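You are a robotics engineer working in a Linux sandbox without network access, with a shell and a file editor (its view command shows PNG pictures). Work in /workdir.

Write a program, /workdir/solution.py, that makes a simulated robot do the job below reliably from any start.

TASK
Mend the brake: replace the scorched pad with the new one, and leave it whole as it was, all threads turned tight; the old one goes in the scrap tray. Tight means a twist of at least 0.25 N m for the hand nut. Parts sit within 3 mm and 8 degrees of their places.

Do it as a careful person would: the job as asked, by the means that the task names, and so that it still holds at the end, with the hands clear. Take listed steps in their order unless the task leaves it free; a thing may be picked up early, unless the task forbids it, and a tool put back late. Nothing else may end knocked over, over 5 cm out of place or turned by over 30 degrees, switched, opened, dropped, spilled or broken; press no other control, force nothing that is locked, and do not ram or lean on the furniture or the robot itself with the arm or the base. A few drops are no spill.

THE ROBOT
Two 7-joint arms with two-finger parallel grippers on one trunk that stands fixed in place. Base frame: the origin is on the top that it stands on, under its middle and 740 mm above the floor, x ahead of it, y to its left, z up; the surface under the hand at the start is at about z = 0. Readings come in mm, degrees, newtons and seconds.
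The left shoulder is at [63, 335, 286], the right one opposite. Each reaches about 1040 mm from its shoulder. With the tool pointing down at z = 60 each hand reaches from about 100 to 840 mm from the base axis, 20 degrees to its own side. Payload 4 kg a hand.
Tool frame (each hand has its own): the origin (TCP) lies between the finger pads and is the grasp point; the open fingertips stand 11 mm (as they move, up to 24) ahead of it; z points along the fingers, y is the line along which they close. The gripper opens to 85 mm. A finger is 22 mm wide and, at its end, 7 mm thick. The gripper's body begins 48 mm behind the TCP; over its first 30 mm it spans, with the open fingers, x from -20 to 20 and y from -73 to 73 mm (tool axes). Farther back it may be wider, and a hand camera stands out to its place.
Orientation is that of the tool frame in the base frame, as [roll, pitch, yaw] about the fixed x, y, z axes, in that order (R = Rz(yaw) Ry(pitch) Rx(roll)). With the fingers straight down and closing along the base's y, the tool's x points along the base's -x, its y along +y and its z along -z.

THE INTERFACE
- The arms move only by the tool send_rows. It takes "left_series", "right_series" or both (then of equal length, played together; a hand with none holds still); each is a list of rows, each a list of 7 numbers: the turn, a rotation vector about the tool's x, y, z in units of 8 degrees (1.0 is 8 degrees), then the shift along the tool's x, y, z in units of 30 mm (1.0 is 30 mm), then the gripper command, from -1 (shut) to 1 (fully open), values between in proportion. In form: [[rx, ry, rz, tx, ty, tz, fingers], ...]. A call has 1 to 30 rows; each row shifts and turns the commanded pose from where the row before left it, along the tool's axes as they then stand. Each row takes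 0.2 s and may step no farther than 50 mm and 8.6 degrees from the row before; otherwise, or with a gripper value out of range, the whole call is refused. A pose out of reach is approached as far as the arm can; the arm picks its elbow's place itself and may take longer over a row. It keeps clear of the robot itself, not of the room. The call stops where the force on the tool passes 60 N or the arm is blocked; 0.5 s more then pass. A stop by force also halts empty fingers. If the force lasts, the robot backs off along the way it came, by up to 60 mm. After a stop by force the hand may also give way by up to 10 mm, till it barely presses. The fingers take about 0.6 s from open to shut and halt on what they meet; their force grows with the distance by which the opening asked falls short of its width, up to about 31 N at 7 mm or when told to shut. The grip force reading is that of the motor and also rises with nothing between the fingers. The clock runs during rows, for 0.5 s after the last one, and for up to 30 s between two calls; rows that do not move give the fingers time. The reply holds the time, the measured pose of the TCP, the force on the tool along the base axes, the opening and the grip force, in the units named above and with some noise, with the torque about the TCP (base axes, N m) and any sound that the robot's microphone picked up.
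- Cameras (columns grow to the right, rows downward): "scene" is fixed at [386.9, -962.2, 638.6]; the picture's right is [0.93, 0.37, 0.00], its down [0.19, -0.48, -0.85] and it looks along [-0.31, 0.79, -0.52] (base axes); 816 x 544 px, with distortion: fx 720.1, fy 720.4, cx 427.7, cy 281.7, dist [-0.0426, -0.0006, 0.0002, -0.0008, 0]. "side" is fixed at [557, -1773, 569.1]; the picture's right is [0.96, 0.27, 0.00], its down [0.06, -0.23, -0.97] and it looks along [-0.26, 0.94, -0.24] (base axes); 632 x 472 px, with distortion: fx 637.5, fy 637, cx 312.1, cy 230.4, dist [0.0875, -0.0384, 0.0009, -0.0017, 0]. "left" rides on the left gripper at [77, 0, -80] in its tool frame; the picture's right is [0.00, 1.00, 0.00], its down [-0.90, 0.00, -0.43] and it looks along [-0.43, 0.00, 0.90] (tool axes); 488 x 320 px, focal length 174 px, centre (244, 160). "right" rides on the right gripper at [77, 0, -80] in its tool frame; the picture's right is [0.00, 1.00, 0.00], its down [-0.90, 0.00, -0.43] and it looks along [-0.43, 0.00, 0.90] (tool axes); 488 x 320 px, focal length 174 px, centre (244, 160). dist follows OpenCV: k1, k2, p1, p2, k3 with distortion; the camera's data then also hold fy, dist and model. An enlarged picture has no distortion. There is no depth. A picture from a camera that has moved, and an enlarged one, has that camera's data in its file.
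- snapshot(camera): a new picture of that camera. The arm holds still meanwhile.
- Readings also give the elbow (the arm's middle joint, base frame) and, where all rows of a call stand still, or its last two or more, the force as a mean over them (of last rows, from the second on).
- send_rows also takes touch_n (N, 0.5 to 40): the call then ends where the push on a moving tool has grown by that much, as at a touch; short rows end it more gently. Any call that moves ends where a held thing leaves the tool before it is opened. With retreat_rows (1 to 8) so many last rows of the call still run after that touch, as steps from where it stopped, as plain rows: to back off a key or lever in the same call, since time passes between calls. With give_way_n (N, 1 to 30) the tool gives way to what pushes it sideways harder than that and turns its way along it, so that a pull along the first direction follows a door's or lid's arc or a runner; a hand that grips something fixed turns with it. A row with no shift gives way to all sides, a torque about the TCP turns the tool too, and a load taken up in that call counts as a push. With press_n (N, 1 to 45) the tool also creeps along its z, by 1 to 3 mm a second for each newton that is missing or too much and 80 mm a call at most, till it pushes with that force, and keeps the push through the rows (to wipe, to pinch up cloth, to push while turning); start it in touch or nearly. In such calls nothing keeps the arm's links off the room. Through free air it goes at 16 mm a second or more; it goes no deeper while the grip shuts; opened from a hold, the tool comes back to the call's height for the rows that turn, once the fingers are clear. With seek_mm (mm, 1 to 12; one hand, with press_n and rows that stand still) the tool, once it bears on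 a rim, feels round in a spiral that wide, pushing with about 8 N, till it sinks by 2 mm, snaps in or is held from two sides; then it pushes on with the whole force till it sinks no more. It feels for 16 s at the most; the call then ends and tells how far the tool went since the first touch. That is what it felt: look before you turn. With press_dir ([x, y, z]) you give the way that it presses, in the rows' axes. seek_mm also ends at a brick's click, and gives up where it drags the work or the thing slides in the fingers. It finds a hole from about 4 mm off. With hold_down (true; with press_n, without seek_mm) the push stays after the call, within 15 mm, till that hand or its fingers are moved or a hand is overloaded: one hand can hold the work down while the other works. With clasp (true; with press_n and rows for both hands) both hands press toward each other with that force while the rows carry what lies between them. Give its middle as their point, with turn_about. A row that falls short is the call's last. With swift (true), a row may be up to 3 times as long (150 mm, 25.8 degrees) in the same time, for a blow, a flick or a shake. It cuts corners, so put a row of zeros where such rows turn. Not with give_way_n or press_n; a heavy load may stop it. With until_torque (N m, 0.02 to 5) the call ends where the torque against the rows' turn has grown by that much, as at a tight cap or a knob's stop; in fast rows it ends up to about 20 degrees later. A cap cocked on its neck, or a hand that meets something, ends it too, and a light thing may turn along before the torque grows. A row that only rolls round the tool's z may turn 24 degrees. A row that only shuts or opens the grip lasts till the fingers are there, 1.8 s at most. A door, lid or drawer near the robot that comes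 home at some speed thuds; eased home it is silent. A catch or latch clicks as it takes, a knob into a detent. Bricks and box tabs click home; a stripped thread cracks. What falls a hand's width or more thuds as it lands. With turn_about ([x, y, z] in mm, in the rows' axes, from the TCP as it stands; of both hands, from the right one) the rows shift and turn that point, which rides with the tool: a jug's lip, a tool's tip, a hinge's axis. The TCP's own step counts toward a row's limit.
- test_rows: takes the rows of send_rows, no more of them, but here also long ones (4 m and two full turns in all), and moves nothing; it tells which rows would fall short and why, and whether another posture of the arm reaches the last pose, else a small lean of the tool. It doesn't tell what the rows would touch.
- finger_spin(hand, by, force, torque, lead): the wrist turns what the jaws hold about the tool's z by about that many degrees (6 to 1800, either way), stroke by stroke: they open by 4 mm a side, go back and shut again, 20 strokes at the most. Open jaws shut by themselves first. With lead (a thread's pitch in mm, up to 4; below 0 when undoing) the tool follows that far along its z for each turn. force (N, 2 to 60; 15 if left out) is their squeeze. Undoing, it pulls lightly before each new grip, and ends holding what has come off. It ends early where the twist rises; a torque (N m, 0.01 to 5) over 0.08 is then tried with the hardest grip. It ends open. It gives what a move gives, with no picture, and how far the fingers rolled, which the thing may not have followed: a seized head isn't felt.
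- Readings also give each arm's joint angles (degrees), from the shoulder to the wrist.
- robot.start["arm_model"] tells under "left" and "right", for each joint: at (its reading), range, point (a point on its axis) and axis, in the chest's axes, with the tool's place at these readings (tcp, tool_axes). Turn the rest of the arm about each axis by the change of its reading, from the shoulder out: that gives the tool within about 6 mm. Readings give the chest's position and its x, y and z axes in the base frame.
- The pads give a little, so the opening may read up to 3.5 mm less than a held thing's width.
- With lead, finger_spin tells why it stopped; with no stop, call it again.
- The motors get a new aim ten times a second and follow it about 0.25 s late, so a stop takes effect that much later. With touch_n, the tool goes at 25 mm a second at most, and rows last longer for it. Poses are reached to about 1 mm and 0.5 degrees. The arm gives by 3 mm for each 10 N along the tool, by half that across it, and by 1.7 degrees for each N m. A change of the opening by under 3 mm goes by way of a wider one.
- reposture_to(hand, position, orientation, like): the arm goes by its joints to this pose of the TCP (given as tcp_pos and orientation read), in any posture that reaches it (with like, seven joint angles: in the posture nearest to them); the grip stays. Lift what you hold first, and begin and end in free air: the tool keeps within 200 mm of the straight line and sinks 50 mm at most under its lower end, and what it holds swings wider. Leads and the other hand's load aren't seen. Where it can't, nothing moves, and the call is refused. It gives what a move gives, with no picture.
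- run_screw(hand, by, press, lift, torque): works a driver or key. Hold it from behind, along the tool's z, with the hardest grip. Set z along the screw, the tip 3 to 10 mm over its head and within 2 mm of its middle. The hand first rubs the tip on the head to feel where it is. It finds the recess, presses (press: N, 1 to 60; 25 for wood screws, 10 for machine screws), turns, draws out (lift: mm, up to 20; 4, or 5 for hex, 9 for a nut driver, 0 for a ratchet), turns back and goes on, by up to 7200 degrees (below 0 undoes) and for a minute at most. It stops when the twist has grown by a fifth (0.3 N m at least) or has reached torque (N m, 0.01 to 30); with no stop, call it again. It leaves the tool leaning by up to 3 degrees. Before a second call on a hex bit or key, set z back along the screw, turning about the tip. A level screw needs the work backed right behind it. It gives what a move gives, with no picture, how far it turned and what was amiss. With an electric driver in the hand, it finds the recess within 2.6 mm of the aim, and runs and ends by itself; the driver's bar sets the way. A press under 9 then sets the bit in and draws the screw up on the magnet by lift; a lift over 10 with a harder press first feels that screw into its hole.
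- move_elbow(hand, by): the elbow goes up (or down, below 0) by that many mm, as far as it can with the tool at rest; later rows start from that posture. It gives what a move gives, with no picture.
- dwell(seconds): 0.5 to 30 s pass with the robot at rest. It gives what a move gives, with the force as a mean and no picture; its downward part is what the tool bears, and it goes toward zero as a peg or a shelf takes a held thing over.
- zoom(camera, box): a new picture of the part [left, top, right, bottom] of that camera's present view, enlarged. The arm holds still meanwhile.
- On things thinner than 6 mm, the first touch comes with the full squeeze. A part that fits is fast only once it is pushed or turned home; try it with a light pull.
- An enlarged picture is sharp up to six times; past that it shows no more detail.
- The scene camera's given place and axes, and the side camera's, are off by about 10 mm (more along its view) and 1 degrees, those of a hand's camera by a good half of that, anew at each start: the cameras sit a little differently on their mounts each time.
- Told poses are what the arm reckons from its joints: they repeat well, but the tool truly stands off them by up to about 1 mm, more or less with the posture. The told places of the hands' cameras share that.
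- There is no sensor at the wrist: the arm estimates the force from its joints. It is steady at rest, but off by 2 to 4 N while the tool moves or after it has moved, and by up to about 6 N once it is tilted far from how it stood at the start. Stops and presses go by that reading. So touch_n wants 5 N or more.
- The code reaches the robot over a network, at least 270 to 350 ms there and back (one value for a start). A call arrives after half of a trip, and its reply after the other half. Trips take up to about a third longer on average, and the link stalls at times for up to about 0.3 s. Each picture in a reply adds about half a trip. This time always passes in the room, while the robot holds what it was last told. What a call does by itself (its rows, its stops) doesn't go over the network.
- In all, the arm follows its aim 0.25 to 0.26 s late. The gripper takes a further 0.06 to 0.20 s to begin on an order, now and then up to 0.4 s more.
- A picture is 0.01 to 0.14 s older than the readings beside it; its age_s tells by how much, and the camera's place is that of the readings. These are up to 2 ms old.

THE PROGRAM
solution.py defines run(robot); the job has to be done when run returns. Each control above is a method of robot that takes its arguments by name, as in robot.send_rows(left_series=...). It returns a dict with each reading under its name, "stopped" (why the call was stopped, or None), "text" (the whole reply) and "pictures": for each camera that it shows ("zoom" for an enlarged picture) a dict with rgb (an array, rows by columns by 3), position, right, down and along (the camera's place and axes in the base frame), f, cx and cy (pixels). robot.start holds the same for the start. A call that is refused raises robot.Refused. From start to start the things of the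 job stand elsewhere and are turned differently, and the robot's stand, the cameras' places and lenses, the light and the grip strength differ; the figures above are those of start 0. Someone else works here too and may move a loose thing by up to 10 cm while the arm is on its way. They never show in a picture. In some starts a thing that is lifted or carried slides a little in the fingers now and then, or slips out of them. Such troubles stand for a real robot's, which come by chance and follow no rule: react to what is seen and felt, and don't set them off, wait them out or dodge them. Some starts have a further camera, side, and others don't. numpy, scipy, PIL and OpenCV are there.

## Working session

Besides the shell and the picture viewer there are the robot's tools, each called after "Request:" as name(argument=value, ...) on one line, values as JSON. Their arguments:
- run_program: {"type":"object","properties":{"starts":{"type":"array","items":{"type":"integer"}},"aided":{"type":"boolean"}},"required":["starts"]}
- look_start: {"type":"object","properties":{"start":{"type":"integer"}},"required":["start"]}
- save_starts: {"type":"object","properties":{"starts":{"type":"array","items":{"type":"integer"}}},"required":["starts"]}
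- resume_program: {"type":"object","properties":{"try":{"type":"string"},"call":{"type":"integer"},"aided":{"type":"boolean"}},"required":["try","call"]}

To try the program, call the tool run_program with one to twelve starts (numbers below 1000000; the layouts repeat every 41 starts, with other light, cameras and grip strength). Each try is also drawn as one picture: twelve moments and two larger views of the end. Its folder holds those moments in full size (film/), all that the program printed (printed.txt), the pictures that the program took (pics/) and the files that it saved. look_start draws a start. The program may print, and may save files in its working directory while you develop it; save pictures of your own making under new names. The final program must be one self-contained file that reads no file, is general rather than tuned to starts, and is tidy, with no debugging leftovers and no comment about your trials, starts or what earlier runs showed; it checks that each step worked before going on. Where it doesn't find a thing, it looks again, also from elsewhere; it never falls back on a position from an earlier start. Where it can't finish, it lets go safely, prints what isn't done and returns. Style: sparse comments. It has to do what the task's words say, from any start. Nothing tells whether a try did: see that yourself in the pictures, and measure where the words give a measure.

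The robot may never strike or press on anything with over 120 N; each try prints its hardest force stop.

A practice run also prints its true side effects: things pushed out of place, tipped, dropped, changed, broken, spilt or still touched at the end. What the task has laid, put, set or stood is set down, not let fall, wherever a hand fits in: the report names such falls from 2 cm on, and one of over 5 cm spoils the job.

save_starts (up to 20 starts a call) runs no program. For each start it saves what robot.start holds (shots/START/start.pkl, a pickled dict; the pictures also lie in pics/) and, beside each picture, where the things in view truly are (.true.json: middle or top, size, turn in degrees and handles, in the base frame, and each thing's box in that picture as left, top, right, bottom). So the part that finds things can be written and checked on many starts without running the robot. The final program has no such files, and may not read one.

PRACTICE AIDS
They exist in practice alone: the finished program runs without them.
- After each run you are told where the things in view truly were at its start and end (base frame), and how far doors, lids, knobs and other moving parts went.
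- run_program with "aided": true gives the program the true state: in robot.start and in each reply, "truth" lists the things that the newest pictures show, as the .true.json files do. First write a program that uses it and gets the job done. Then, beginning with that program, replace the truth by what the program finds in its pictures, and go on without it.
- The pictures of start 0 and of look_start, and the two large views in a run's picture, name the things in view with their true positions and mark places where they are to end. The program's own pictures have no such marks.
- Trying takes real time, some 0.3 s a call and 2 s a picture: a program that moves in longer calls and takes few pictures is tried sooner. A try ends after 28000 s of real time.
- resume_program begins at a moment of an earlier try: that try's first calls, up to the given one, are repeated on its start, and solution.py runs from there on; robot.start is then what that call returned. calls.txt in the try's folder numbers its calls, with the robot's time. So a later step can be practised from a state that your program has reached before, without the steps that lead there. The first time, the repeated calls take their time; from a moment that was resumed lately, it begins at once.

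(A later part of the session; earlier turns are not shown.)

View /workdir/pics/t.png

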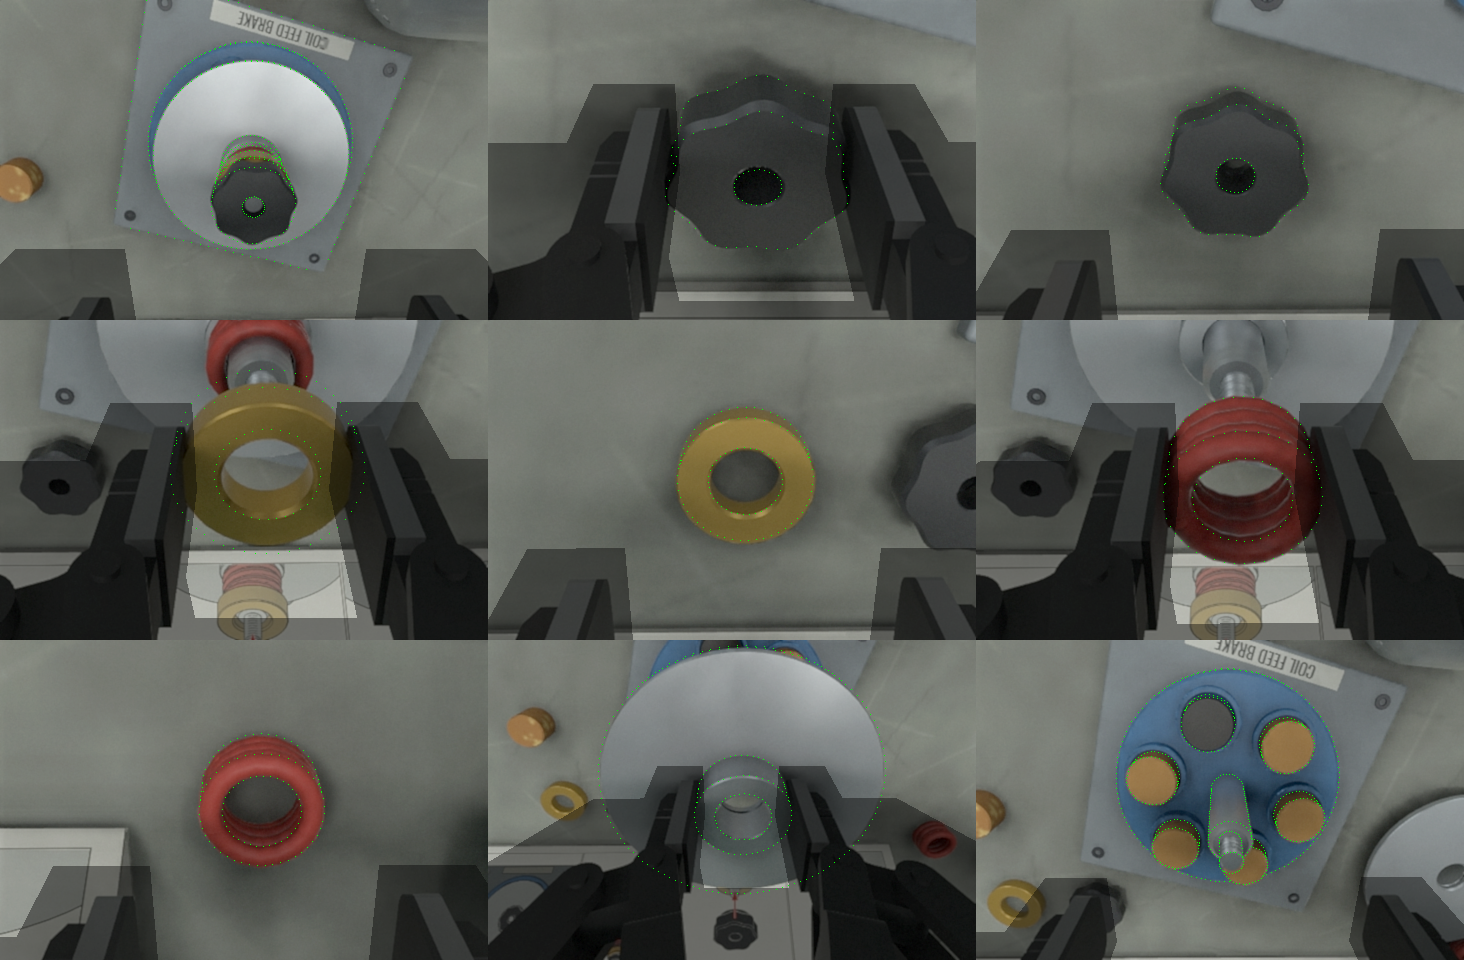

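```bash
cd /workdir && ls -la . src dev && cat src/a_model.py
```

```text
.:
total 44
drwxr-xr-x  8 agent agent 4096 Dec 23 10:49 .
drwxr-xr-x 22 root  root  4096 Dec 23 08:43 ..
drwxr-xr-x  2 agent agent 4096 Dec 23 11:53 dev
-rw-r--r--  1 agent agent  672 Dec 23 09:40 mont.py
drwxr-xr-x  2 agent agent 4096 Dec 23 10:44 pics
drwxr-xr-x  9 agent agent 4096 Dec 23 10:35 runs
drwxr-xr-x 62 agent agent 4096 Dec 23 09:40 shots
-rw-r--r--  1 agent agent 3866 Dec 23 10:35 solution.py
drwxr-xr-x  2 agent agent 4096 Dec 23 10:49 src
drwxr-xr-x  3 agent agent 4096 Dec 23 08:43 start0
-rw-r--r--  1 agent agent  927 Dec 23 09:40 tab.py

dev:
total 80
drwxr-xr-x 2 agent agent  4096 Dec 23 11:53 .
drwxr-xr-x 8 agent agent  4096 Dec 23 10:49 ..
-rw-r--r-- 1 agent agent  1113 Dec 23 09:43 e1.py
-rw-r--r-- 1 agent agent  3156 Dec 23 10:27 e2.py
-rw-r--r-- 1 agent agent  1175 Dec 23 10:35 e3.py
-rw-r--r-- 1 agent agent  2691 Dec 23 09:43 explib.py
-rw-r--r-- 1 agent agent  2731 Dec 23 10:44 measure.py
-rw-r--r-- 1 agent agent  1475 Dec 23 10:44 measure2.py
-rw-r--r-- 1 agent agent  1269 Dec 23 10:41 shape.py
-rw-r--r-- 1 agent agent  2123 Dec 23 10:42 shape2.py
-rw-r--r-- 1 agent agent 23952 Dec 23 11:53 sol.py
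-rw-r--r-- 1 agent agent   810 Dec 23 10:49 t_coarse.py
-rw-r--r-- 1 agent agent  1597 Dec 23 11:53 t_fine.py
-rw-r--r-- 1 agent agent   561 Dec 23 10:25 tile.py
-rw-r--r-- 1 agent agent  1596 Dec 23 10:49 util.py

src:
total 36
drwxr-xr-x 2 agent agent  4096 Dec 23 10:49 .
drwxr-xr-x 8 agent agent  4096 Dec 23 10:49 ..
-rw-r--r-- 1 agent agent  4818 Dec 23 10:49 a_model.py
-rw-r--r-- 1 agent agent 19134 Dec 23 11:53 b_vision.py
"""Replace the scorched pad of the coil feed brake.

Lengths are in mm, angles in degrees. A tool pose is [x, y, z, heading, lean]:
the heading is where the hand's camera stands, the lean is about the closing line.
"""
from dataclasses import dataclass

import cv2
import numpy as np
from scipy import ndimage
from scipy.optimize import least_squares
from scipy.spatial import ConvexHull
from scipy.spatial.transform import Rotation

UP = np.array([0.0, 0.0, 1.0])
OPEN = 85.0


class Trouble(Exception):
    """A step did not work."""


# ---------------------------------------------------------------- the things

@dataclass(frozen=True)
class Part:
    name: str
    colour: str
    barrels: tuple      # (radius, bottom, top), from the lowest up
    bore: float
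    width: float        # between the shut fingers
    tips: float         # height of the fingertips when it is gripped
    seat: float         # height of its underside in the brake
    lobes: int = 0

    @property
    def radius(self):
        return max(b[0] for b in self.barrels)

    @property
    def height(self):
        return self.barrels[-1][2]


NUT = Part("hand nut", "black", ((14.0, 0, 4), (20.0, 4, 17.5)), 5.3, 41.5, 2.5, 93.0, lobes=7)
COLLAR = Part("thrust collar", "brass", ((19.6, 0.5, 9.5),), 10.7, 38.5, 1.5, 83.0)
SPRING = Part("brake spring", "red", ((17.2, 2, 18),), 10.8, 33.5, 3.0, 63.0)
PLATE = Part("pressure plate", "steel", ((60.0, 0, 5), (18.3, 5, 21)), 10.7, 36.5, 7.0, 42.0)
OLD_PAD = Part("scorched pad", "black", ((14.0, 0.5, 19.5),), 0.0, 28.0, 10.0, 22.0)
NEW_PAD = Part("new pad", "orange", ((14.0, 0.5, 19.5),), 0.0, 28.0, 10.0, 22.0)
STACK = (PLATE, SPRING, COLLAR, NUT)

BASE_HALF, BASE_TOP = 85.0, 10.0
DISC = (68.5, 10.0, 21.5)
SHAFT = ((10.0, 22.0, 89.0), (5.0, 89.0, 107.5))
POCKET_RING = 44.0
PITCH = 1.5
TRAY_HALF, TRAY_RIM, TRAY_FLOOR = (60.0, 50.0), 30.0, 4.0
LEAFLET_HALF, LEAFLET_FOOT, LEAFLET_RIDGE, LEAFLET_TOP = 210.0, 96.5, 37.5, 265.0


# ---------------------------------------------------------------- geometry

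def wrap(angle):
    return (angle + 180.0) % 360.0 - 180.0


def bearing(v):
    v = np.asarray(v, float)
    return np.degrees(np.arctan2(v[..., 1], v[..., 0]))


def level(angle):
    a = np.radians(angle)
    return np.stack([np.cos(a), np.sin(a), np.zeros_like(a)], -1)


def at(xy, z=0.0):
    return np.array([xy[0], xy[1], z], float)


def turned(angle):
    return np.stack([level(angle), level(np.asarray(angle) + 90.0), level(angle) * 0 + UP], -1)


def tool_axes(heading, lean):
    out, t = level(heading), np.radians(lean)[..., None]
    x = np.cos(t) * out + np.sin(t) * UP
    z = np.sin(t) * out - np.cos(t) * UP
    return np.stack([x, np.cross(z, x), z], -1)


def tip_ahead(opening):
    """How far the fingertips stand ahead of the TCP."""
    return np.sqrt(57.1 ** 2 - (opening / 2 - 5.3) ** 2) - 32.3


def grid(*axes):
    return np.stack(np.meshgrid(*axes, indexing="ij"), -1).reshape(-1, len(axes))


def span(half, step):
    n = int(round(half / step))
    return np.arange(-n, n + 1) * float(step)


def circle(radius, z, n=24):
    return radius * level(np.arange(n) * 360.0 / n) + z * UP


def outline(corners, n):
    """Points along the sides of a polygon, and the sides' directions."""
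    a = np.array(corners, float)
    side = np.roll(a, -1, 0) - a
    points = a[:, None] + np.linspace(0.08, 0.92, n)[None, :, None] * side[:, None]
    return points.reshape(-1, 3), np.repeat(side / np.linalg.norm(side, axis=1)[:, None], n, 0)


def rectangle(half, z):
    return [(sx * half[0], sy * half[1], z) for sx, sy in ((-1, -1), (1, -1), (1, 1), (-1, 1))]


LEAFLET_FACE = np.array([(-LEAFLET_HALF, -LEAFLET_FOOT, 0), (LEAFLET_HALF, -LEAFLET_FOOT, 0),
                         (LEAFLET_HALF, LEAFLET_RIDGE, LEAFLET_TOP),
                         (-LEAFLET_HALF, LEAFLET_RIDGE, LEAFLET_TOP)])


def on_bench(place):
    """Axes and origin of a thing that stands at [x, y, yaw]."""
    return turned(place[2]), at(place)


def in_base(points, place):
    axes, origin = on_bench(place)
    return np.asarray(points, float) @ axes.T + origin


def finger_solids(axes, tcp, opening, margin):
    """Corners of the convex pieces of the gripper that its own camera sees."""
    tip, y = tip_ahead(opening), opening / 2
    pieces = [grid([-38, 38], [-42, 42], [-70, -52]), grid([-20, 20], [-42, 42], [-70, -46])]
    for s in (-1, 1):
        pieces.append(grid([-11 - margin, 11 + margin], [s * (y - margin), s * (y + 15 + margin)],
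                           [tip - 40, tip + margin]))
        pieces.append(np.vstack([grid([-20 - margin, 20 + margin], [s * y, s * (y + 28)], [tip - 34 + margin]),
                                 grid([-20 - margin, 20 + margin], [s * 5, s * 78], [-60])]))
    return [piece @ axes.T + tcp for piece in pieces]
```

```bash
cd /workdir && cat src/b_vision.py
```

```text
# ---------------------------------------------------------------- pictures

HUES = {"red": (3, 11), "orange": (29, 9), "brass": (44, 9), "blue": (208, 20)}


class View:
    """One picture. A hand's pictures share its `mount`, the correction of the camera's place."""

    def __init__(self, picture, mount=None, fingers=None):
        self.rgb = np.asarray(picture["rgb"], np.float32) / 255
        self.size = np.array(self.rgb.shape[1::-1])
        self.told_at = np.array(picture["position"], float)
        self.told_axes = np.array([picture[k] for k in ("right", "down", "along")], float).T
        self.f = np.array([picture["f"], picture.get("fy", picture["f"])], float)
        self.centre = np.array([picture["cx"], picture["cy"]], float) - 0.5
        self.dist = picture.get("dist")
        self.fixed = mount is None
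        self.mount = np.zeros(6) if mount is None else mount
        self.tone = cv2.GaussianBlur(np.log(self.rgb + 0.06), (0, 0), 0.9)
        self.free = np.ones(self.rgb.shape[:2], np.float32)
        self.maps = {}
        for solid in fingers or ():
            self.hide(solid)

    def camera(self, mount=None):
        m = self.mount if mount is None else mount
        return (self.told_at + self.told_axes @ m[:3],
                self.told_axes @ Rotation.from_rotvec(m[3:], degrees=True).as_matrix())

    def project(self, points, mount=None):
        eye, axes = self.camera(mount)
        d = (points - eye) @ axes
        xy = d[..., :2] / np.maximum(d[..., 2:], 1.0)
        if self.dist is not None:
            r2 = np.minimum((xy ** 2).sum(-1, keepdims=True), 1.5)
            xy = xy * (1 + self.dist[0] * r2 + self.dist[1] * r2 ** 2)
        return np.clip(xy * self.f + self.centre, -9e3, 9e3)

    def scale(self, point):
        eye, axes = self.camera()
        return self.f[0] / max((point - eye) @ axes[:, 2], 30.0)

    def cover(self, solid):
        mask = np.zeros(self.free.shape, np.uint8)
        hull = cv2.convexHull(np.round(self.project(solid)).astype(np.int32))
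        return cv2.fillConvexPoly(mask, hull, 1) > 0

    def hide(self, solid):
        self.free[self.cover(solid)] = 0

    @staticmethod
    def read(image, uv):
        flat = uv.reshape(-1, 2).astype(np.float32)
        padded = np.resize(flat, (len(flat) // 1024 + 1, 1024, 2))
        got = cv2.remap(image, padded, None, cv2.INTER_LINEAR)
        return got.reshape(-1, *image.shape[2:])[:len(flat)].reshape(*uv.shape[:-1], *image.shape[2:])

    def tint(self, colour):
        """How much each pixel is of this colour, from 0 to 1."""
        if colour not in self.maps:
            rgb = cv2.GaussianBlur(self.rgb, (0, 0), 0.7)
            top = rgb.max(2)
            dull = (top - rgb.min(2) < 0.3 * top) & (top > 0.15) & (self.free > 0)
            grey = np.median(rgb[dull], 0) if dull.sum() > 500 else np.full(3, 0.4)
            hue, sat, val = cv2.split(cv2.cvtColor((rgb * (grey.mean() / grey) ** 0.5).astype(np.float32),
                                                   cv2.COLOR_RGB2HSV))
            val = val / grey.mean()
            if colour == "black":
                tint = np.clip((0.75 - val) / 0.2, 0, 1) * np.clip((0.6 - sat) / 0.15, 0, 1)
            elif colour == "steel":
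                tint = np.clip((val - 0.45) / 0.2, 0, 1) * np.clip((0.4 - sat) / 0.1, 0, 1)
            else:
                middle, half = HUES[colour]
                tint = (np.clip((half + 4 - abs(wrap(hue - middle))) / 6, 0, 1)
                        * np.clip((sat - 0.3) / 0.15, 0, 1) * np.clip((val - 0.1) / 0.1, 0, 1))
            self.maps[colour] = tint.astype(np.float32)
        return self.maps[colour] * self.free

    def shown(self, colour, points):
        """The share of this colour among the points in sight, and the share in sight."""
        uv = self.project(points)
        seen = self.read(self.free, uv).mean(-1)
        return self.read(self.tint(colour), uv).mean(-1) / np.maximum(seen, 0.3), seen

    def contour(self, points, tangents, blur):
        """How well edges run through the points, from 0 to 1."""
        key = round(float(blur), 1)
        if key not in self.maps:
            tone = cv2.GaussianBlur(self.tone, (0, 0), key)
            gx, gy = (cv2.Sobel(tone, -1, *d, scale=np.hypot(key, 1.2) / 8) for d in ((1, 0), (0, 1)))
            self.maps[key] = np.dstack([(gx * gx).sum(2), (gx * gy).sum(2), (gy * gy).sum(2)])
        uv = self.project(points)
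        t = self.project(points + tangents) - uv
        t /= np.linalg.norm(t, axis=-1, keepdims=True) + 1e-6
        xx, xy, yy = np.moveaxis(self.read(self.maps[key], uv), -1, 0)
        across = xx * t[..., 1] ** 2 - 2 * xy * t[..., 0] * t[..., 1] + yy * t[..., 0] ** 2
        match = np.maximum(2 * across - xx - yy, 0) / (xx + yy + 1e-6)
        strength = np.sqrt(xx + yy)
        free = self.read(self.free, uv)
        return (match ** 2 * strength / (strength + 0.08) * free).sum(-1) / np.maximum(
            free.sum(-1), 0.6 * free.shape[-1])


class Body:
    """The edges of a thing that is made of upright barrels and straight lines."""

    def __init__(self, barrels=(), bores=(), lines=()):
        self.barrels = [(*b, 0.0, 0.0, 0)[:6] for b in barrels]
        points, tangents = [p for p, _ in lines], [t for _, t in lines]
        rims = [(r, z, x, y, lobes) for r, z0, z1, x, y, lobes in self.barrels for z in (z0, z1)]
        for r, z, x, y, lobes in rims + [(r, z, 0.0, 0.0, 0) for r, z in bores]:
            n = int(20 + r * 1.6)
            wave = 1.0 * np.cos(lobes * np.arange(n) * 2 * np.pi / n) if lobes else np.zeros(n)
            ring = circle(1.0, 0.0, n) * (r + wave)[:, None] + [x, y, z]
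            along = np.roll(ring, -1, 0) - np.roll(ring, 1, 0)
            points.append(ring)
            tangents.append(along / np.linalg.norm(along, axis=1)[:, None])
        self.points, self.tangents = np.vstack(points), np.vstack(tangents)

    def in_sight(self, points, eye):
        ray = eye - points
        rise = np.where(abs(ray[:, 2]) < 1e-3, 1e-3, ray[:, 2])
        seen = np.ones(len(points), bool)
        for r, z0, z1, x, y, lobes in self.barrels:
            t0, t1 = np.sort([(z - points[:, 2]) / rise for z in (z0 + 0.3, z1 - 0.3)], 0).clip(0, 1)
            off = points[:, :2] - [x, y]
            t = np.clip(-(off * ray[:, :2]).sum(1) / ((ray[:, :2] ** 2).sum(1) + 1e-6), t0, t1)
            miss = np.linalg.norm(off + t[:, None] * ray[:, :2], axis=1)
            seen &= (t1 <= t0) | (miss > r - (1.3 if lobes else 0.2))
        return seen

    def edges(self, view, axes, origin):
        """The edges that the view can see, in the body's own frame."""
        eye = (view.camera()[0] - origin) @ axes
        points, tangents = [self.points], [self.tangents]
        for r, z0, z1, x, y, lobes in self.barrels:
            away = np.hypot(eye[0] - x, eye[1] - y)
            if z1 - z0 > 8 and away > 1.5 * r and not lobes:
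                for sign in (-1, 1):
                    foot = r * level(bearing(eye[:2] - [x, y]) + sign * np.degrees(np.arccos(r / away)))
                    heights = np.arange(z0 + 2, z1 - 1, 3.0)
                    points.append(foot + [x, y, 0] + heights[:, None] * UP)
                    tangents.append(np.tile(UP, (len(heights), 1)))
        points, tangents = np.vstack(points), np.vstack(tangents)
        seen = self.in_sight(points, eye)
        return points[seen], tangents[seen]


def barrels_of(part, lift=0.0):
    return [(r, z0 + lift, z1 + lift, 0.0, 0.0, part.lobes if r == part.radius else 0)
            for r, z0, z1 in part.barrels]


def body_of(part):
    bores = [(part.bore, z) for z in (part.barrels[0][1], part.height)] if part.bore else []
    return Body(barrels_of(part), bores)


BASE_EDGES = outline(rectangle((BASE_HALF, BASE_HALF), BASE_TOP - 0.5), 22)
WHOLE_BRAKE = Body([DISC] + [b[:5] + (0,) for part in STACK for b in barrels_of(part, part.seat)],
                   [(NUT.bore, NUT.seat + NUT.height)], [BASE_EDGES])
POCKETS = circle(POCKET_RING, 0.0, 6)
OPEN_BRAKE = Body([DISC, *SHAFT] + [(NEW_PAD.radius, 30.0, NEW_PAD.seat + NEW_PAD.height, x, y, 0)
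                                    for x, y, _ in POCKETS])
TRAY = Body(lines=[outline(rectangle(TRAY_HALF, TRAY_RIM), 16)])
LEAFLET = Body(lines=[outline(LEAFLET_FACE, 40)])


def trace(view, body, axes, origin, reach):
    """Pairs the body's edge points with the picture's edges up to `reach` pixels off."""
    points, tangents = body.edges(view, axes, origin)
    uv = view.project(points @ axes.T + origin)
    t = view.project((points + tangents) @ axes.T + origin) - uv
    normal = t[:, ::-1] * [1, -1] / (np.linalg.norm(t, axis=1, keepdims=True) + 1e-9)
    steps = span(reach + 1.5, 0.5)
    comb = uv[:, None] + steps[None, :, None] * normal[:, None]
    keep = view.read(view.free, comb).min(1) > 0.9
    points, uv, normal, comb = points[keep], uv[keep], normal[keep], comb[keep]
    profile = view.read(view.tone, comb)
    slope, steps = np.linalg.norm(profile[:, 4:] - profile[:, :-4], axis=2), steps[2:-2]
    a, b, c = slope[:, :-2], slope[:, 1:-1], slope[:, 2:]
    peak = np.where((b >= a) & (b > c), b / (b + 0.15), 0) * np.exp(-(steps[1:-1] / reach) ** 2)
    rows, best = np.arange(len(uv)), peak.argmax(1)
    a, b, c = a[rows, best], b[rows, best], c[rows, best]
    off = steps[1:-1][best] + np.clip(0.25 * (a - c) / np.minimum(a - 2 * b + c, -1e-6), -0.5, 0.5)
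    weight = np.where((peak[rows, best] > 0) & (b > 0.03), b / (b + 0.1), 0)
    return points, uv + off[:, None] * normal, normal, weight


def misfit(view, pairs, axes, origin, mount=None):
    points, target, normal, weight = pairs
    return ((view.project(points @ axes.T + origin, mount) - target) * normal).sum(1) * weight


def fit(views, body, pose_of, guess, sigma, reaches=(7, 4, 2.5, 2.5)):
    """Fits the numbers that `pose_of` turns into the body's pose; gives them and the share of edges met."""
    x = guess = np.array(guess, float)
    for reach in reaches:
        traced = [(view, trace(view, body, *pose_of(x), reach)) for view in views]

        def residuals(numbers):
            pose = pose_of(numbers)
            return np.concatenate([misfit(view, pairs, *pose) for view, pairs in traced]
                                  + [(numbers - guess) / sigma * 0.5])
        x = least_squares(residuals, x, loss="cauchy", f_scale=reach / 5, max_nfev=20).x
    weight = np.concatenate([pairs[3] for _, pairs in traced])
    met = (weight > 0) & (abs(residuals(x)[:len(weight)]) < 1.3 * weight)
    return x, met.sum() / max(len(met), 30)


def match(view, body, pose_of, guesses, step):
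    """Scores many guesses at once. They must differ little in how the view sees the body."""
    axes, origin = pose_of(guesses[len(guesses) // 2])
    points, tangents = body.edges(view, axes, origin)
    blur = np.clip(0.5 * step * view.scale(origin), 0.8, 6)
    thin = max(len(points) // 120, 1)
    axes, origin = (np.array(a) for a in zip(*map(pose_of, guesses)))
    turn = axes.transpose(0, 2, 1)
    return view.contour(points[::thin] @ turn + origin[:, None], tangents[::thin] @ turn, blur)


def align(view, body, place, half, step, yaws=(0.0,)):
    """Finds a body that stands on the bench near [x, y, yaw]."""
    guesses = grid(span(half, step), span(half, step), yaws) + place
    best = guesses[match(view, body, on_bench, guesses, step).argmax()]
    return fit([view], body, on_bench, best, np.array([10, 10, 10]))


def calibrate(views, place, brake_known):
    """Solves for the camera's mount, and for the brake's place unless known, from views of the brake."""
    def loose(x):
        return turned(x[2]), at(x, x[3])

    traced = []
    for view in views:
        guesses = grid(span(18, 3), span(18, 3), [0.0], span(10, 5)) + [*place, 0]
        best = guesses[match(view, WHOLE_BRAKE, loose, guesses, 3).argmax()]
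        best, met = fit([view], WHOLE_BRAKE, loose, best, np.full(4, 10.0))
        if met > 0.35:
            traced.append((view, trace(view, WHOLE_BRAKE, *loose(best), 2.5)))
    if len(traced) < (1 if brake_known else 2):
        return None
    mount = views[0].mount
    guess = np.r_[np.zeros(6), place]
    sigma = np.r_[4, 4, 6, 0.4, 0.4, 0.4, [0.3, 0.3, 0.1] if brake_known else [20, 20, 5]]

    def residuals(x):
        pose = on_bench(x[6:])
        errors = [misfit(view, pairs, *pose, x[:6]) for view, pairs in traced]
        return np.concatenate([0.3 * e / np.sqrt(1 + abs(e) / softness) for e in errors] + [(x - guess) / sigma])

    x = guess
    for softness in (20.0, 1.0, 0.5):
        x = least_squares(residuals, x).x
        mount[:] = x[:6]
        traced = [(view, trace(view, WHOLE_BRAKE, *on_bench(x[6:]), 2.5 + 0.1 * softness)) for view, _ in traced]
    return x[6:]


# ---------------------------------------------------------------- finding things

def patch(radius, z):
    return np.vstack([circle(radius, z, 8), circle(radius / 2, z, 4)])


def brake_look(view, spots):
    def share(colour, points):
        return view.shown(colour, spots[:, None] + points)[0]
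    blue = share("blue", circle(66, 19, 24)) - share("blue", np.vstack([circle(100, 5, 12), circle(25, 47, 6)]))
    stack = sum(share(part.colour, circle(part.radius * 0.8, part.seat + part.height / 2, 6)) for part in STACK[1:])
    return np.maximum(blue, 0) * (1 + stack) / 2


def tray_look(view, spots):
    inside = view.shown("red", spots[:, None] + patch(42, 20))[0]
    return np.maximum(inside - view.shown("red", spots[:, None] + circle(92, 20, 12))[0], 0) ** 2


def part_look(part):
    def look(view, spots):
        ring = circle((part.radius + part.bore) / 2, part.height * 0.8, 10)
        inside = view.shown(part.colour, spots[:, None] + ring)[0]
        around = view.shown(part.colour, spots[:, None] + circle(part.radius + 22, part.height / 2, 12))[0]
        return np.maximum(inside - 2 * around, 0)
    return look


def vote(views, look, allowed=None, count=1):
    """Bench places where the views, each within its own error, agree on a thing; the best first."""
    step = 6
    xs, ys = np.arange(-300.0, 760, step), span(800, step)
    spots = np.c_[grid(xs, ys), np.zeros(len(xs) * len(ys))]
    total = np.zeros((len(xs), len(ys)))
    for view in views:
        score = look(view, spots).reshape(total.shape)
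        slack, trust = (13, 0.6) if view.fixed else (5, 1.0)
        total += trust * (ndimage.maximum_filter(score, slack) + (0.05 if view.fixed else 0.3) * score)
    total = ndimage.gaussian_filter(total, 0.8).ravel()
    if allowed is not None:
        total *= allowed(spots)
    found = []
    while len(found) < count and total.max() > 0.12:
        spot = spots[total.argmax()]
        found.append(spot[:2])
        total[np.linalg.norm(spots - spot, axis=1) < 70] = 0
    return found


def find_leaflet(views, brake):
    """The leaflet's [x, y, yaw], by the step from its white face to what lies round it."""
    rim, along = outline(LEAFLET_FACE, 7)
    normal = np.cross(LEAFLET_FACE[1] - LEAFLET_FACE[0], LEAFLET_FACE[3] - LEAFLET_FACE[0])
    inward = np.cross(normal / np.linalg.norm(normal), along)

    def score(places, margin, some):
        turn = turned(places[:, 2]).transpose(0, 2, 1)
        origin = (places * [1, 1, 0])[:, None]
        total = np.zeros(len(places))
        for view in some:
            pale = np.log(cv2.GaussianBlur(cv2.dilate(view.rgb.min(2), np.ones((3, 3))), (0, 0), 1) + 0.06)
            white = np.percentile(pale, 97)
            inner, outer = (view.project((rim + s * margin * inward) @ turn + origin) for s in (1, -1))
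            seen = view.read(view.free, inner) * view.read(view.free, outer)
            face = view.read(pale, inner)
            step = np.clip(face - view.read(pale, outer), -0.15, 0.4)
            total += (seen * np.where(step > 0, step * np.clip((face - white + 0.5) / 0.3, 0, 1), step)).mean(1)
        return total

    places = grid(span(480, 24), span(480, 24), np.arange(0.0, 360, 7.5))
    facing = -(places[:, :2] * level(places[:, 2] + 90)[:, :2]).sum(1)
    places = places[facing < -130] + [*brake[:2], 0]
    coarse = np.concatenate([score(some, 26, views) for some in np.array_split(places, 8)])
    near = grid(span(16, 8), span(16, 8), span(4, 2))
    places = (places[np.argsort(-coarse)[:25], None] + near).reshape(-1, 3)
    best = places[score(places, 14, views).argmax()]
    close = [view for view in views if not view.fixed]
    places = best + grid(span(28, 4), span(28, 4), span(4, 1))
    best = places[(score(places, 7, close) + 0.3 * score(places, 12, views)).argmax()]
    return fit(close, LEAFLET, on_bench, best, np.array([5, 5, 2]), (3, 2))[0]


def spins(part):
    return np.arange(7) * 360.0 / part.lobes / 7 if part.lobes else np.zeros(1)


def measure_standing(view, part, near, half, floor=0.0):
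    """Where an upright part stands, within `half` of `near`; None if it is not there."""
    def pose_of(x):
        return turned(x[2]), at(x, floor)

    body = body_of(part)
    step = max(2.0, half / 14)
    guesses = grid(span(half, step), span(half, step), spins(part)[::2]) + at(near)
    score = match(view, body, pose_of, guesses, step)
    score *= 0.2 + view.shown(part.colour, (guesses * [1, 1, 0])[:, None] + face_of(part) + floor * UP)[0]
    best = guesses[score.argmax()]
    guesses = grid(span(step, 1), span(step, 1), spins(part)) + at(best)
    best = guesses[match(view, body, pose_of, guesses, 1).argmax()]
    best, met = fit([view], body, pose_of, best, np.full(3, 10.0), (5, 3, 2.5))
    share, seen = view.shown(part.colour, at(best, floor) + face_of(part))
    return (best[:2] if met > 0.5 and share > 0.6 and seen > 0.6 else None), best, met, share


def face_of(part):
    radius, _, top = max(part.barrels)
    return circle(0.35 * max(part.bore, radius / 2) + 0.6 * radius, top, 12)


def held_pose(x):
    """A held part's axes and origin in the tool frame, from [x, y, z of its gripped middle, lean, spin, height]."""
    axes = Rotation.from_euler("ZY", [0, x[3]], degrees=True).as_matrix() @ np.diag([1.0, -1, -1]) @ turned(x[4])
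    return axes, x[:3] - x[5] * axes[:, 2]


def measure_held(view, part, tool, expected):
    """How a part sits in the fingers: [x, y, z, lean] of its gripped middle, and the share of edges met."""
    middle = grip_middle(part)

    def pose_of(x):
        axes, origin = held_pose(np.r_[x, middle])
        return tool[0] @ axes, tool[0] @ origin + tool[1]

    body = body_of(part)
    best = np.r_[expected, 0.0]
    for xs, zs, leans, step in ((span(9, 1.5), span(9, 3), span(16, 8), 1.5), (span(2, 0.7), span(3, 1), span(6, 3), 0.7)):
        guesses = grid(xs, [0.0], zs, leans, spins(part)[::2 if step > 1 else 1]) + best * [1, 1, 1, 1, 0]
        change = ((guesses[:, :4] - expected) / [10, 10, 10, 20]) ** 2
        best = guesses[(match(view, body, pose_of, guesses, step) * (1 - 0.06 * change.sum(1))).argmax()]
    best, met = fit([view], body, pose_of, best, np.array([5, 1, 3, 4, 10.0]), (5, 3, 2.5))
    return best[:4], met, pose_of(best)


def grip_middle(part):
    return (part.tips + part.height) / 2
```

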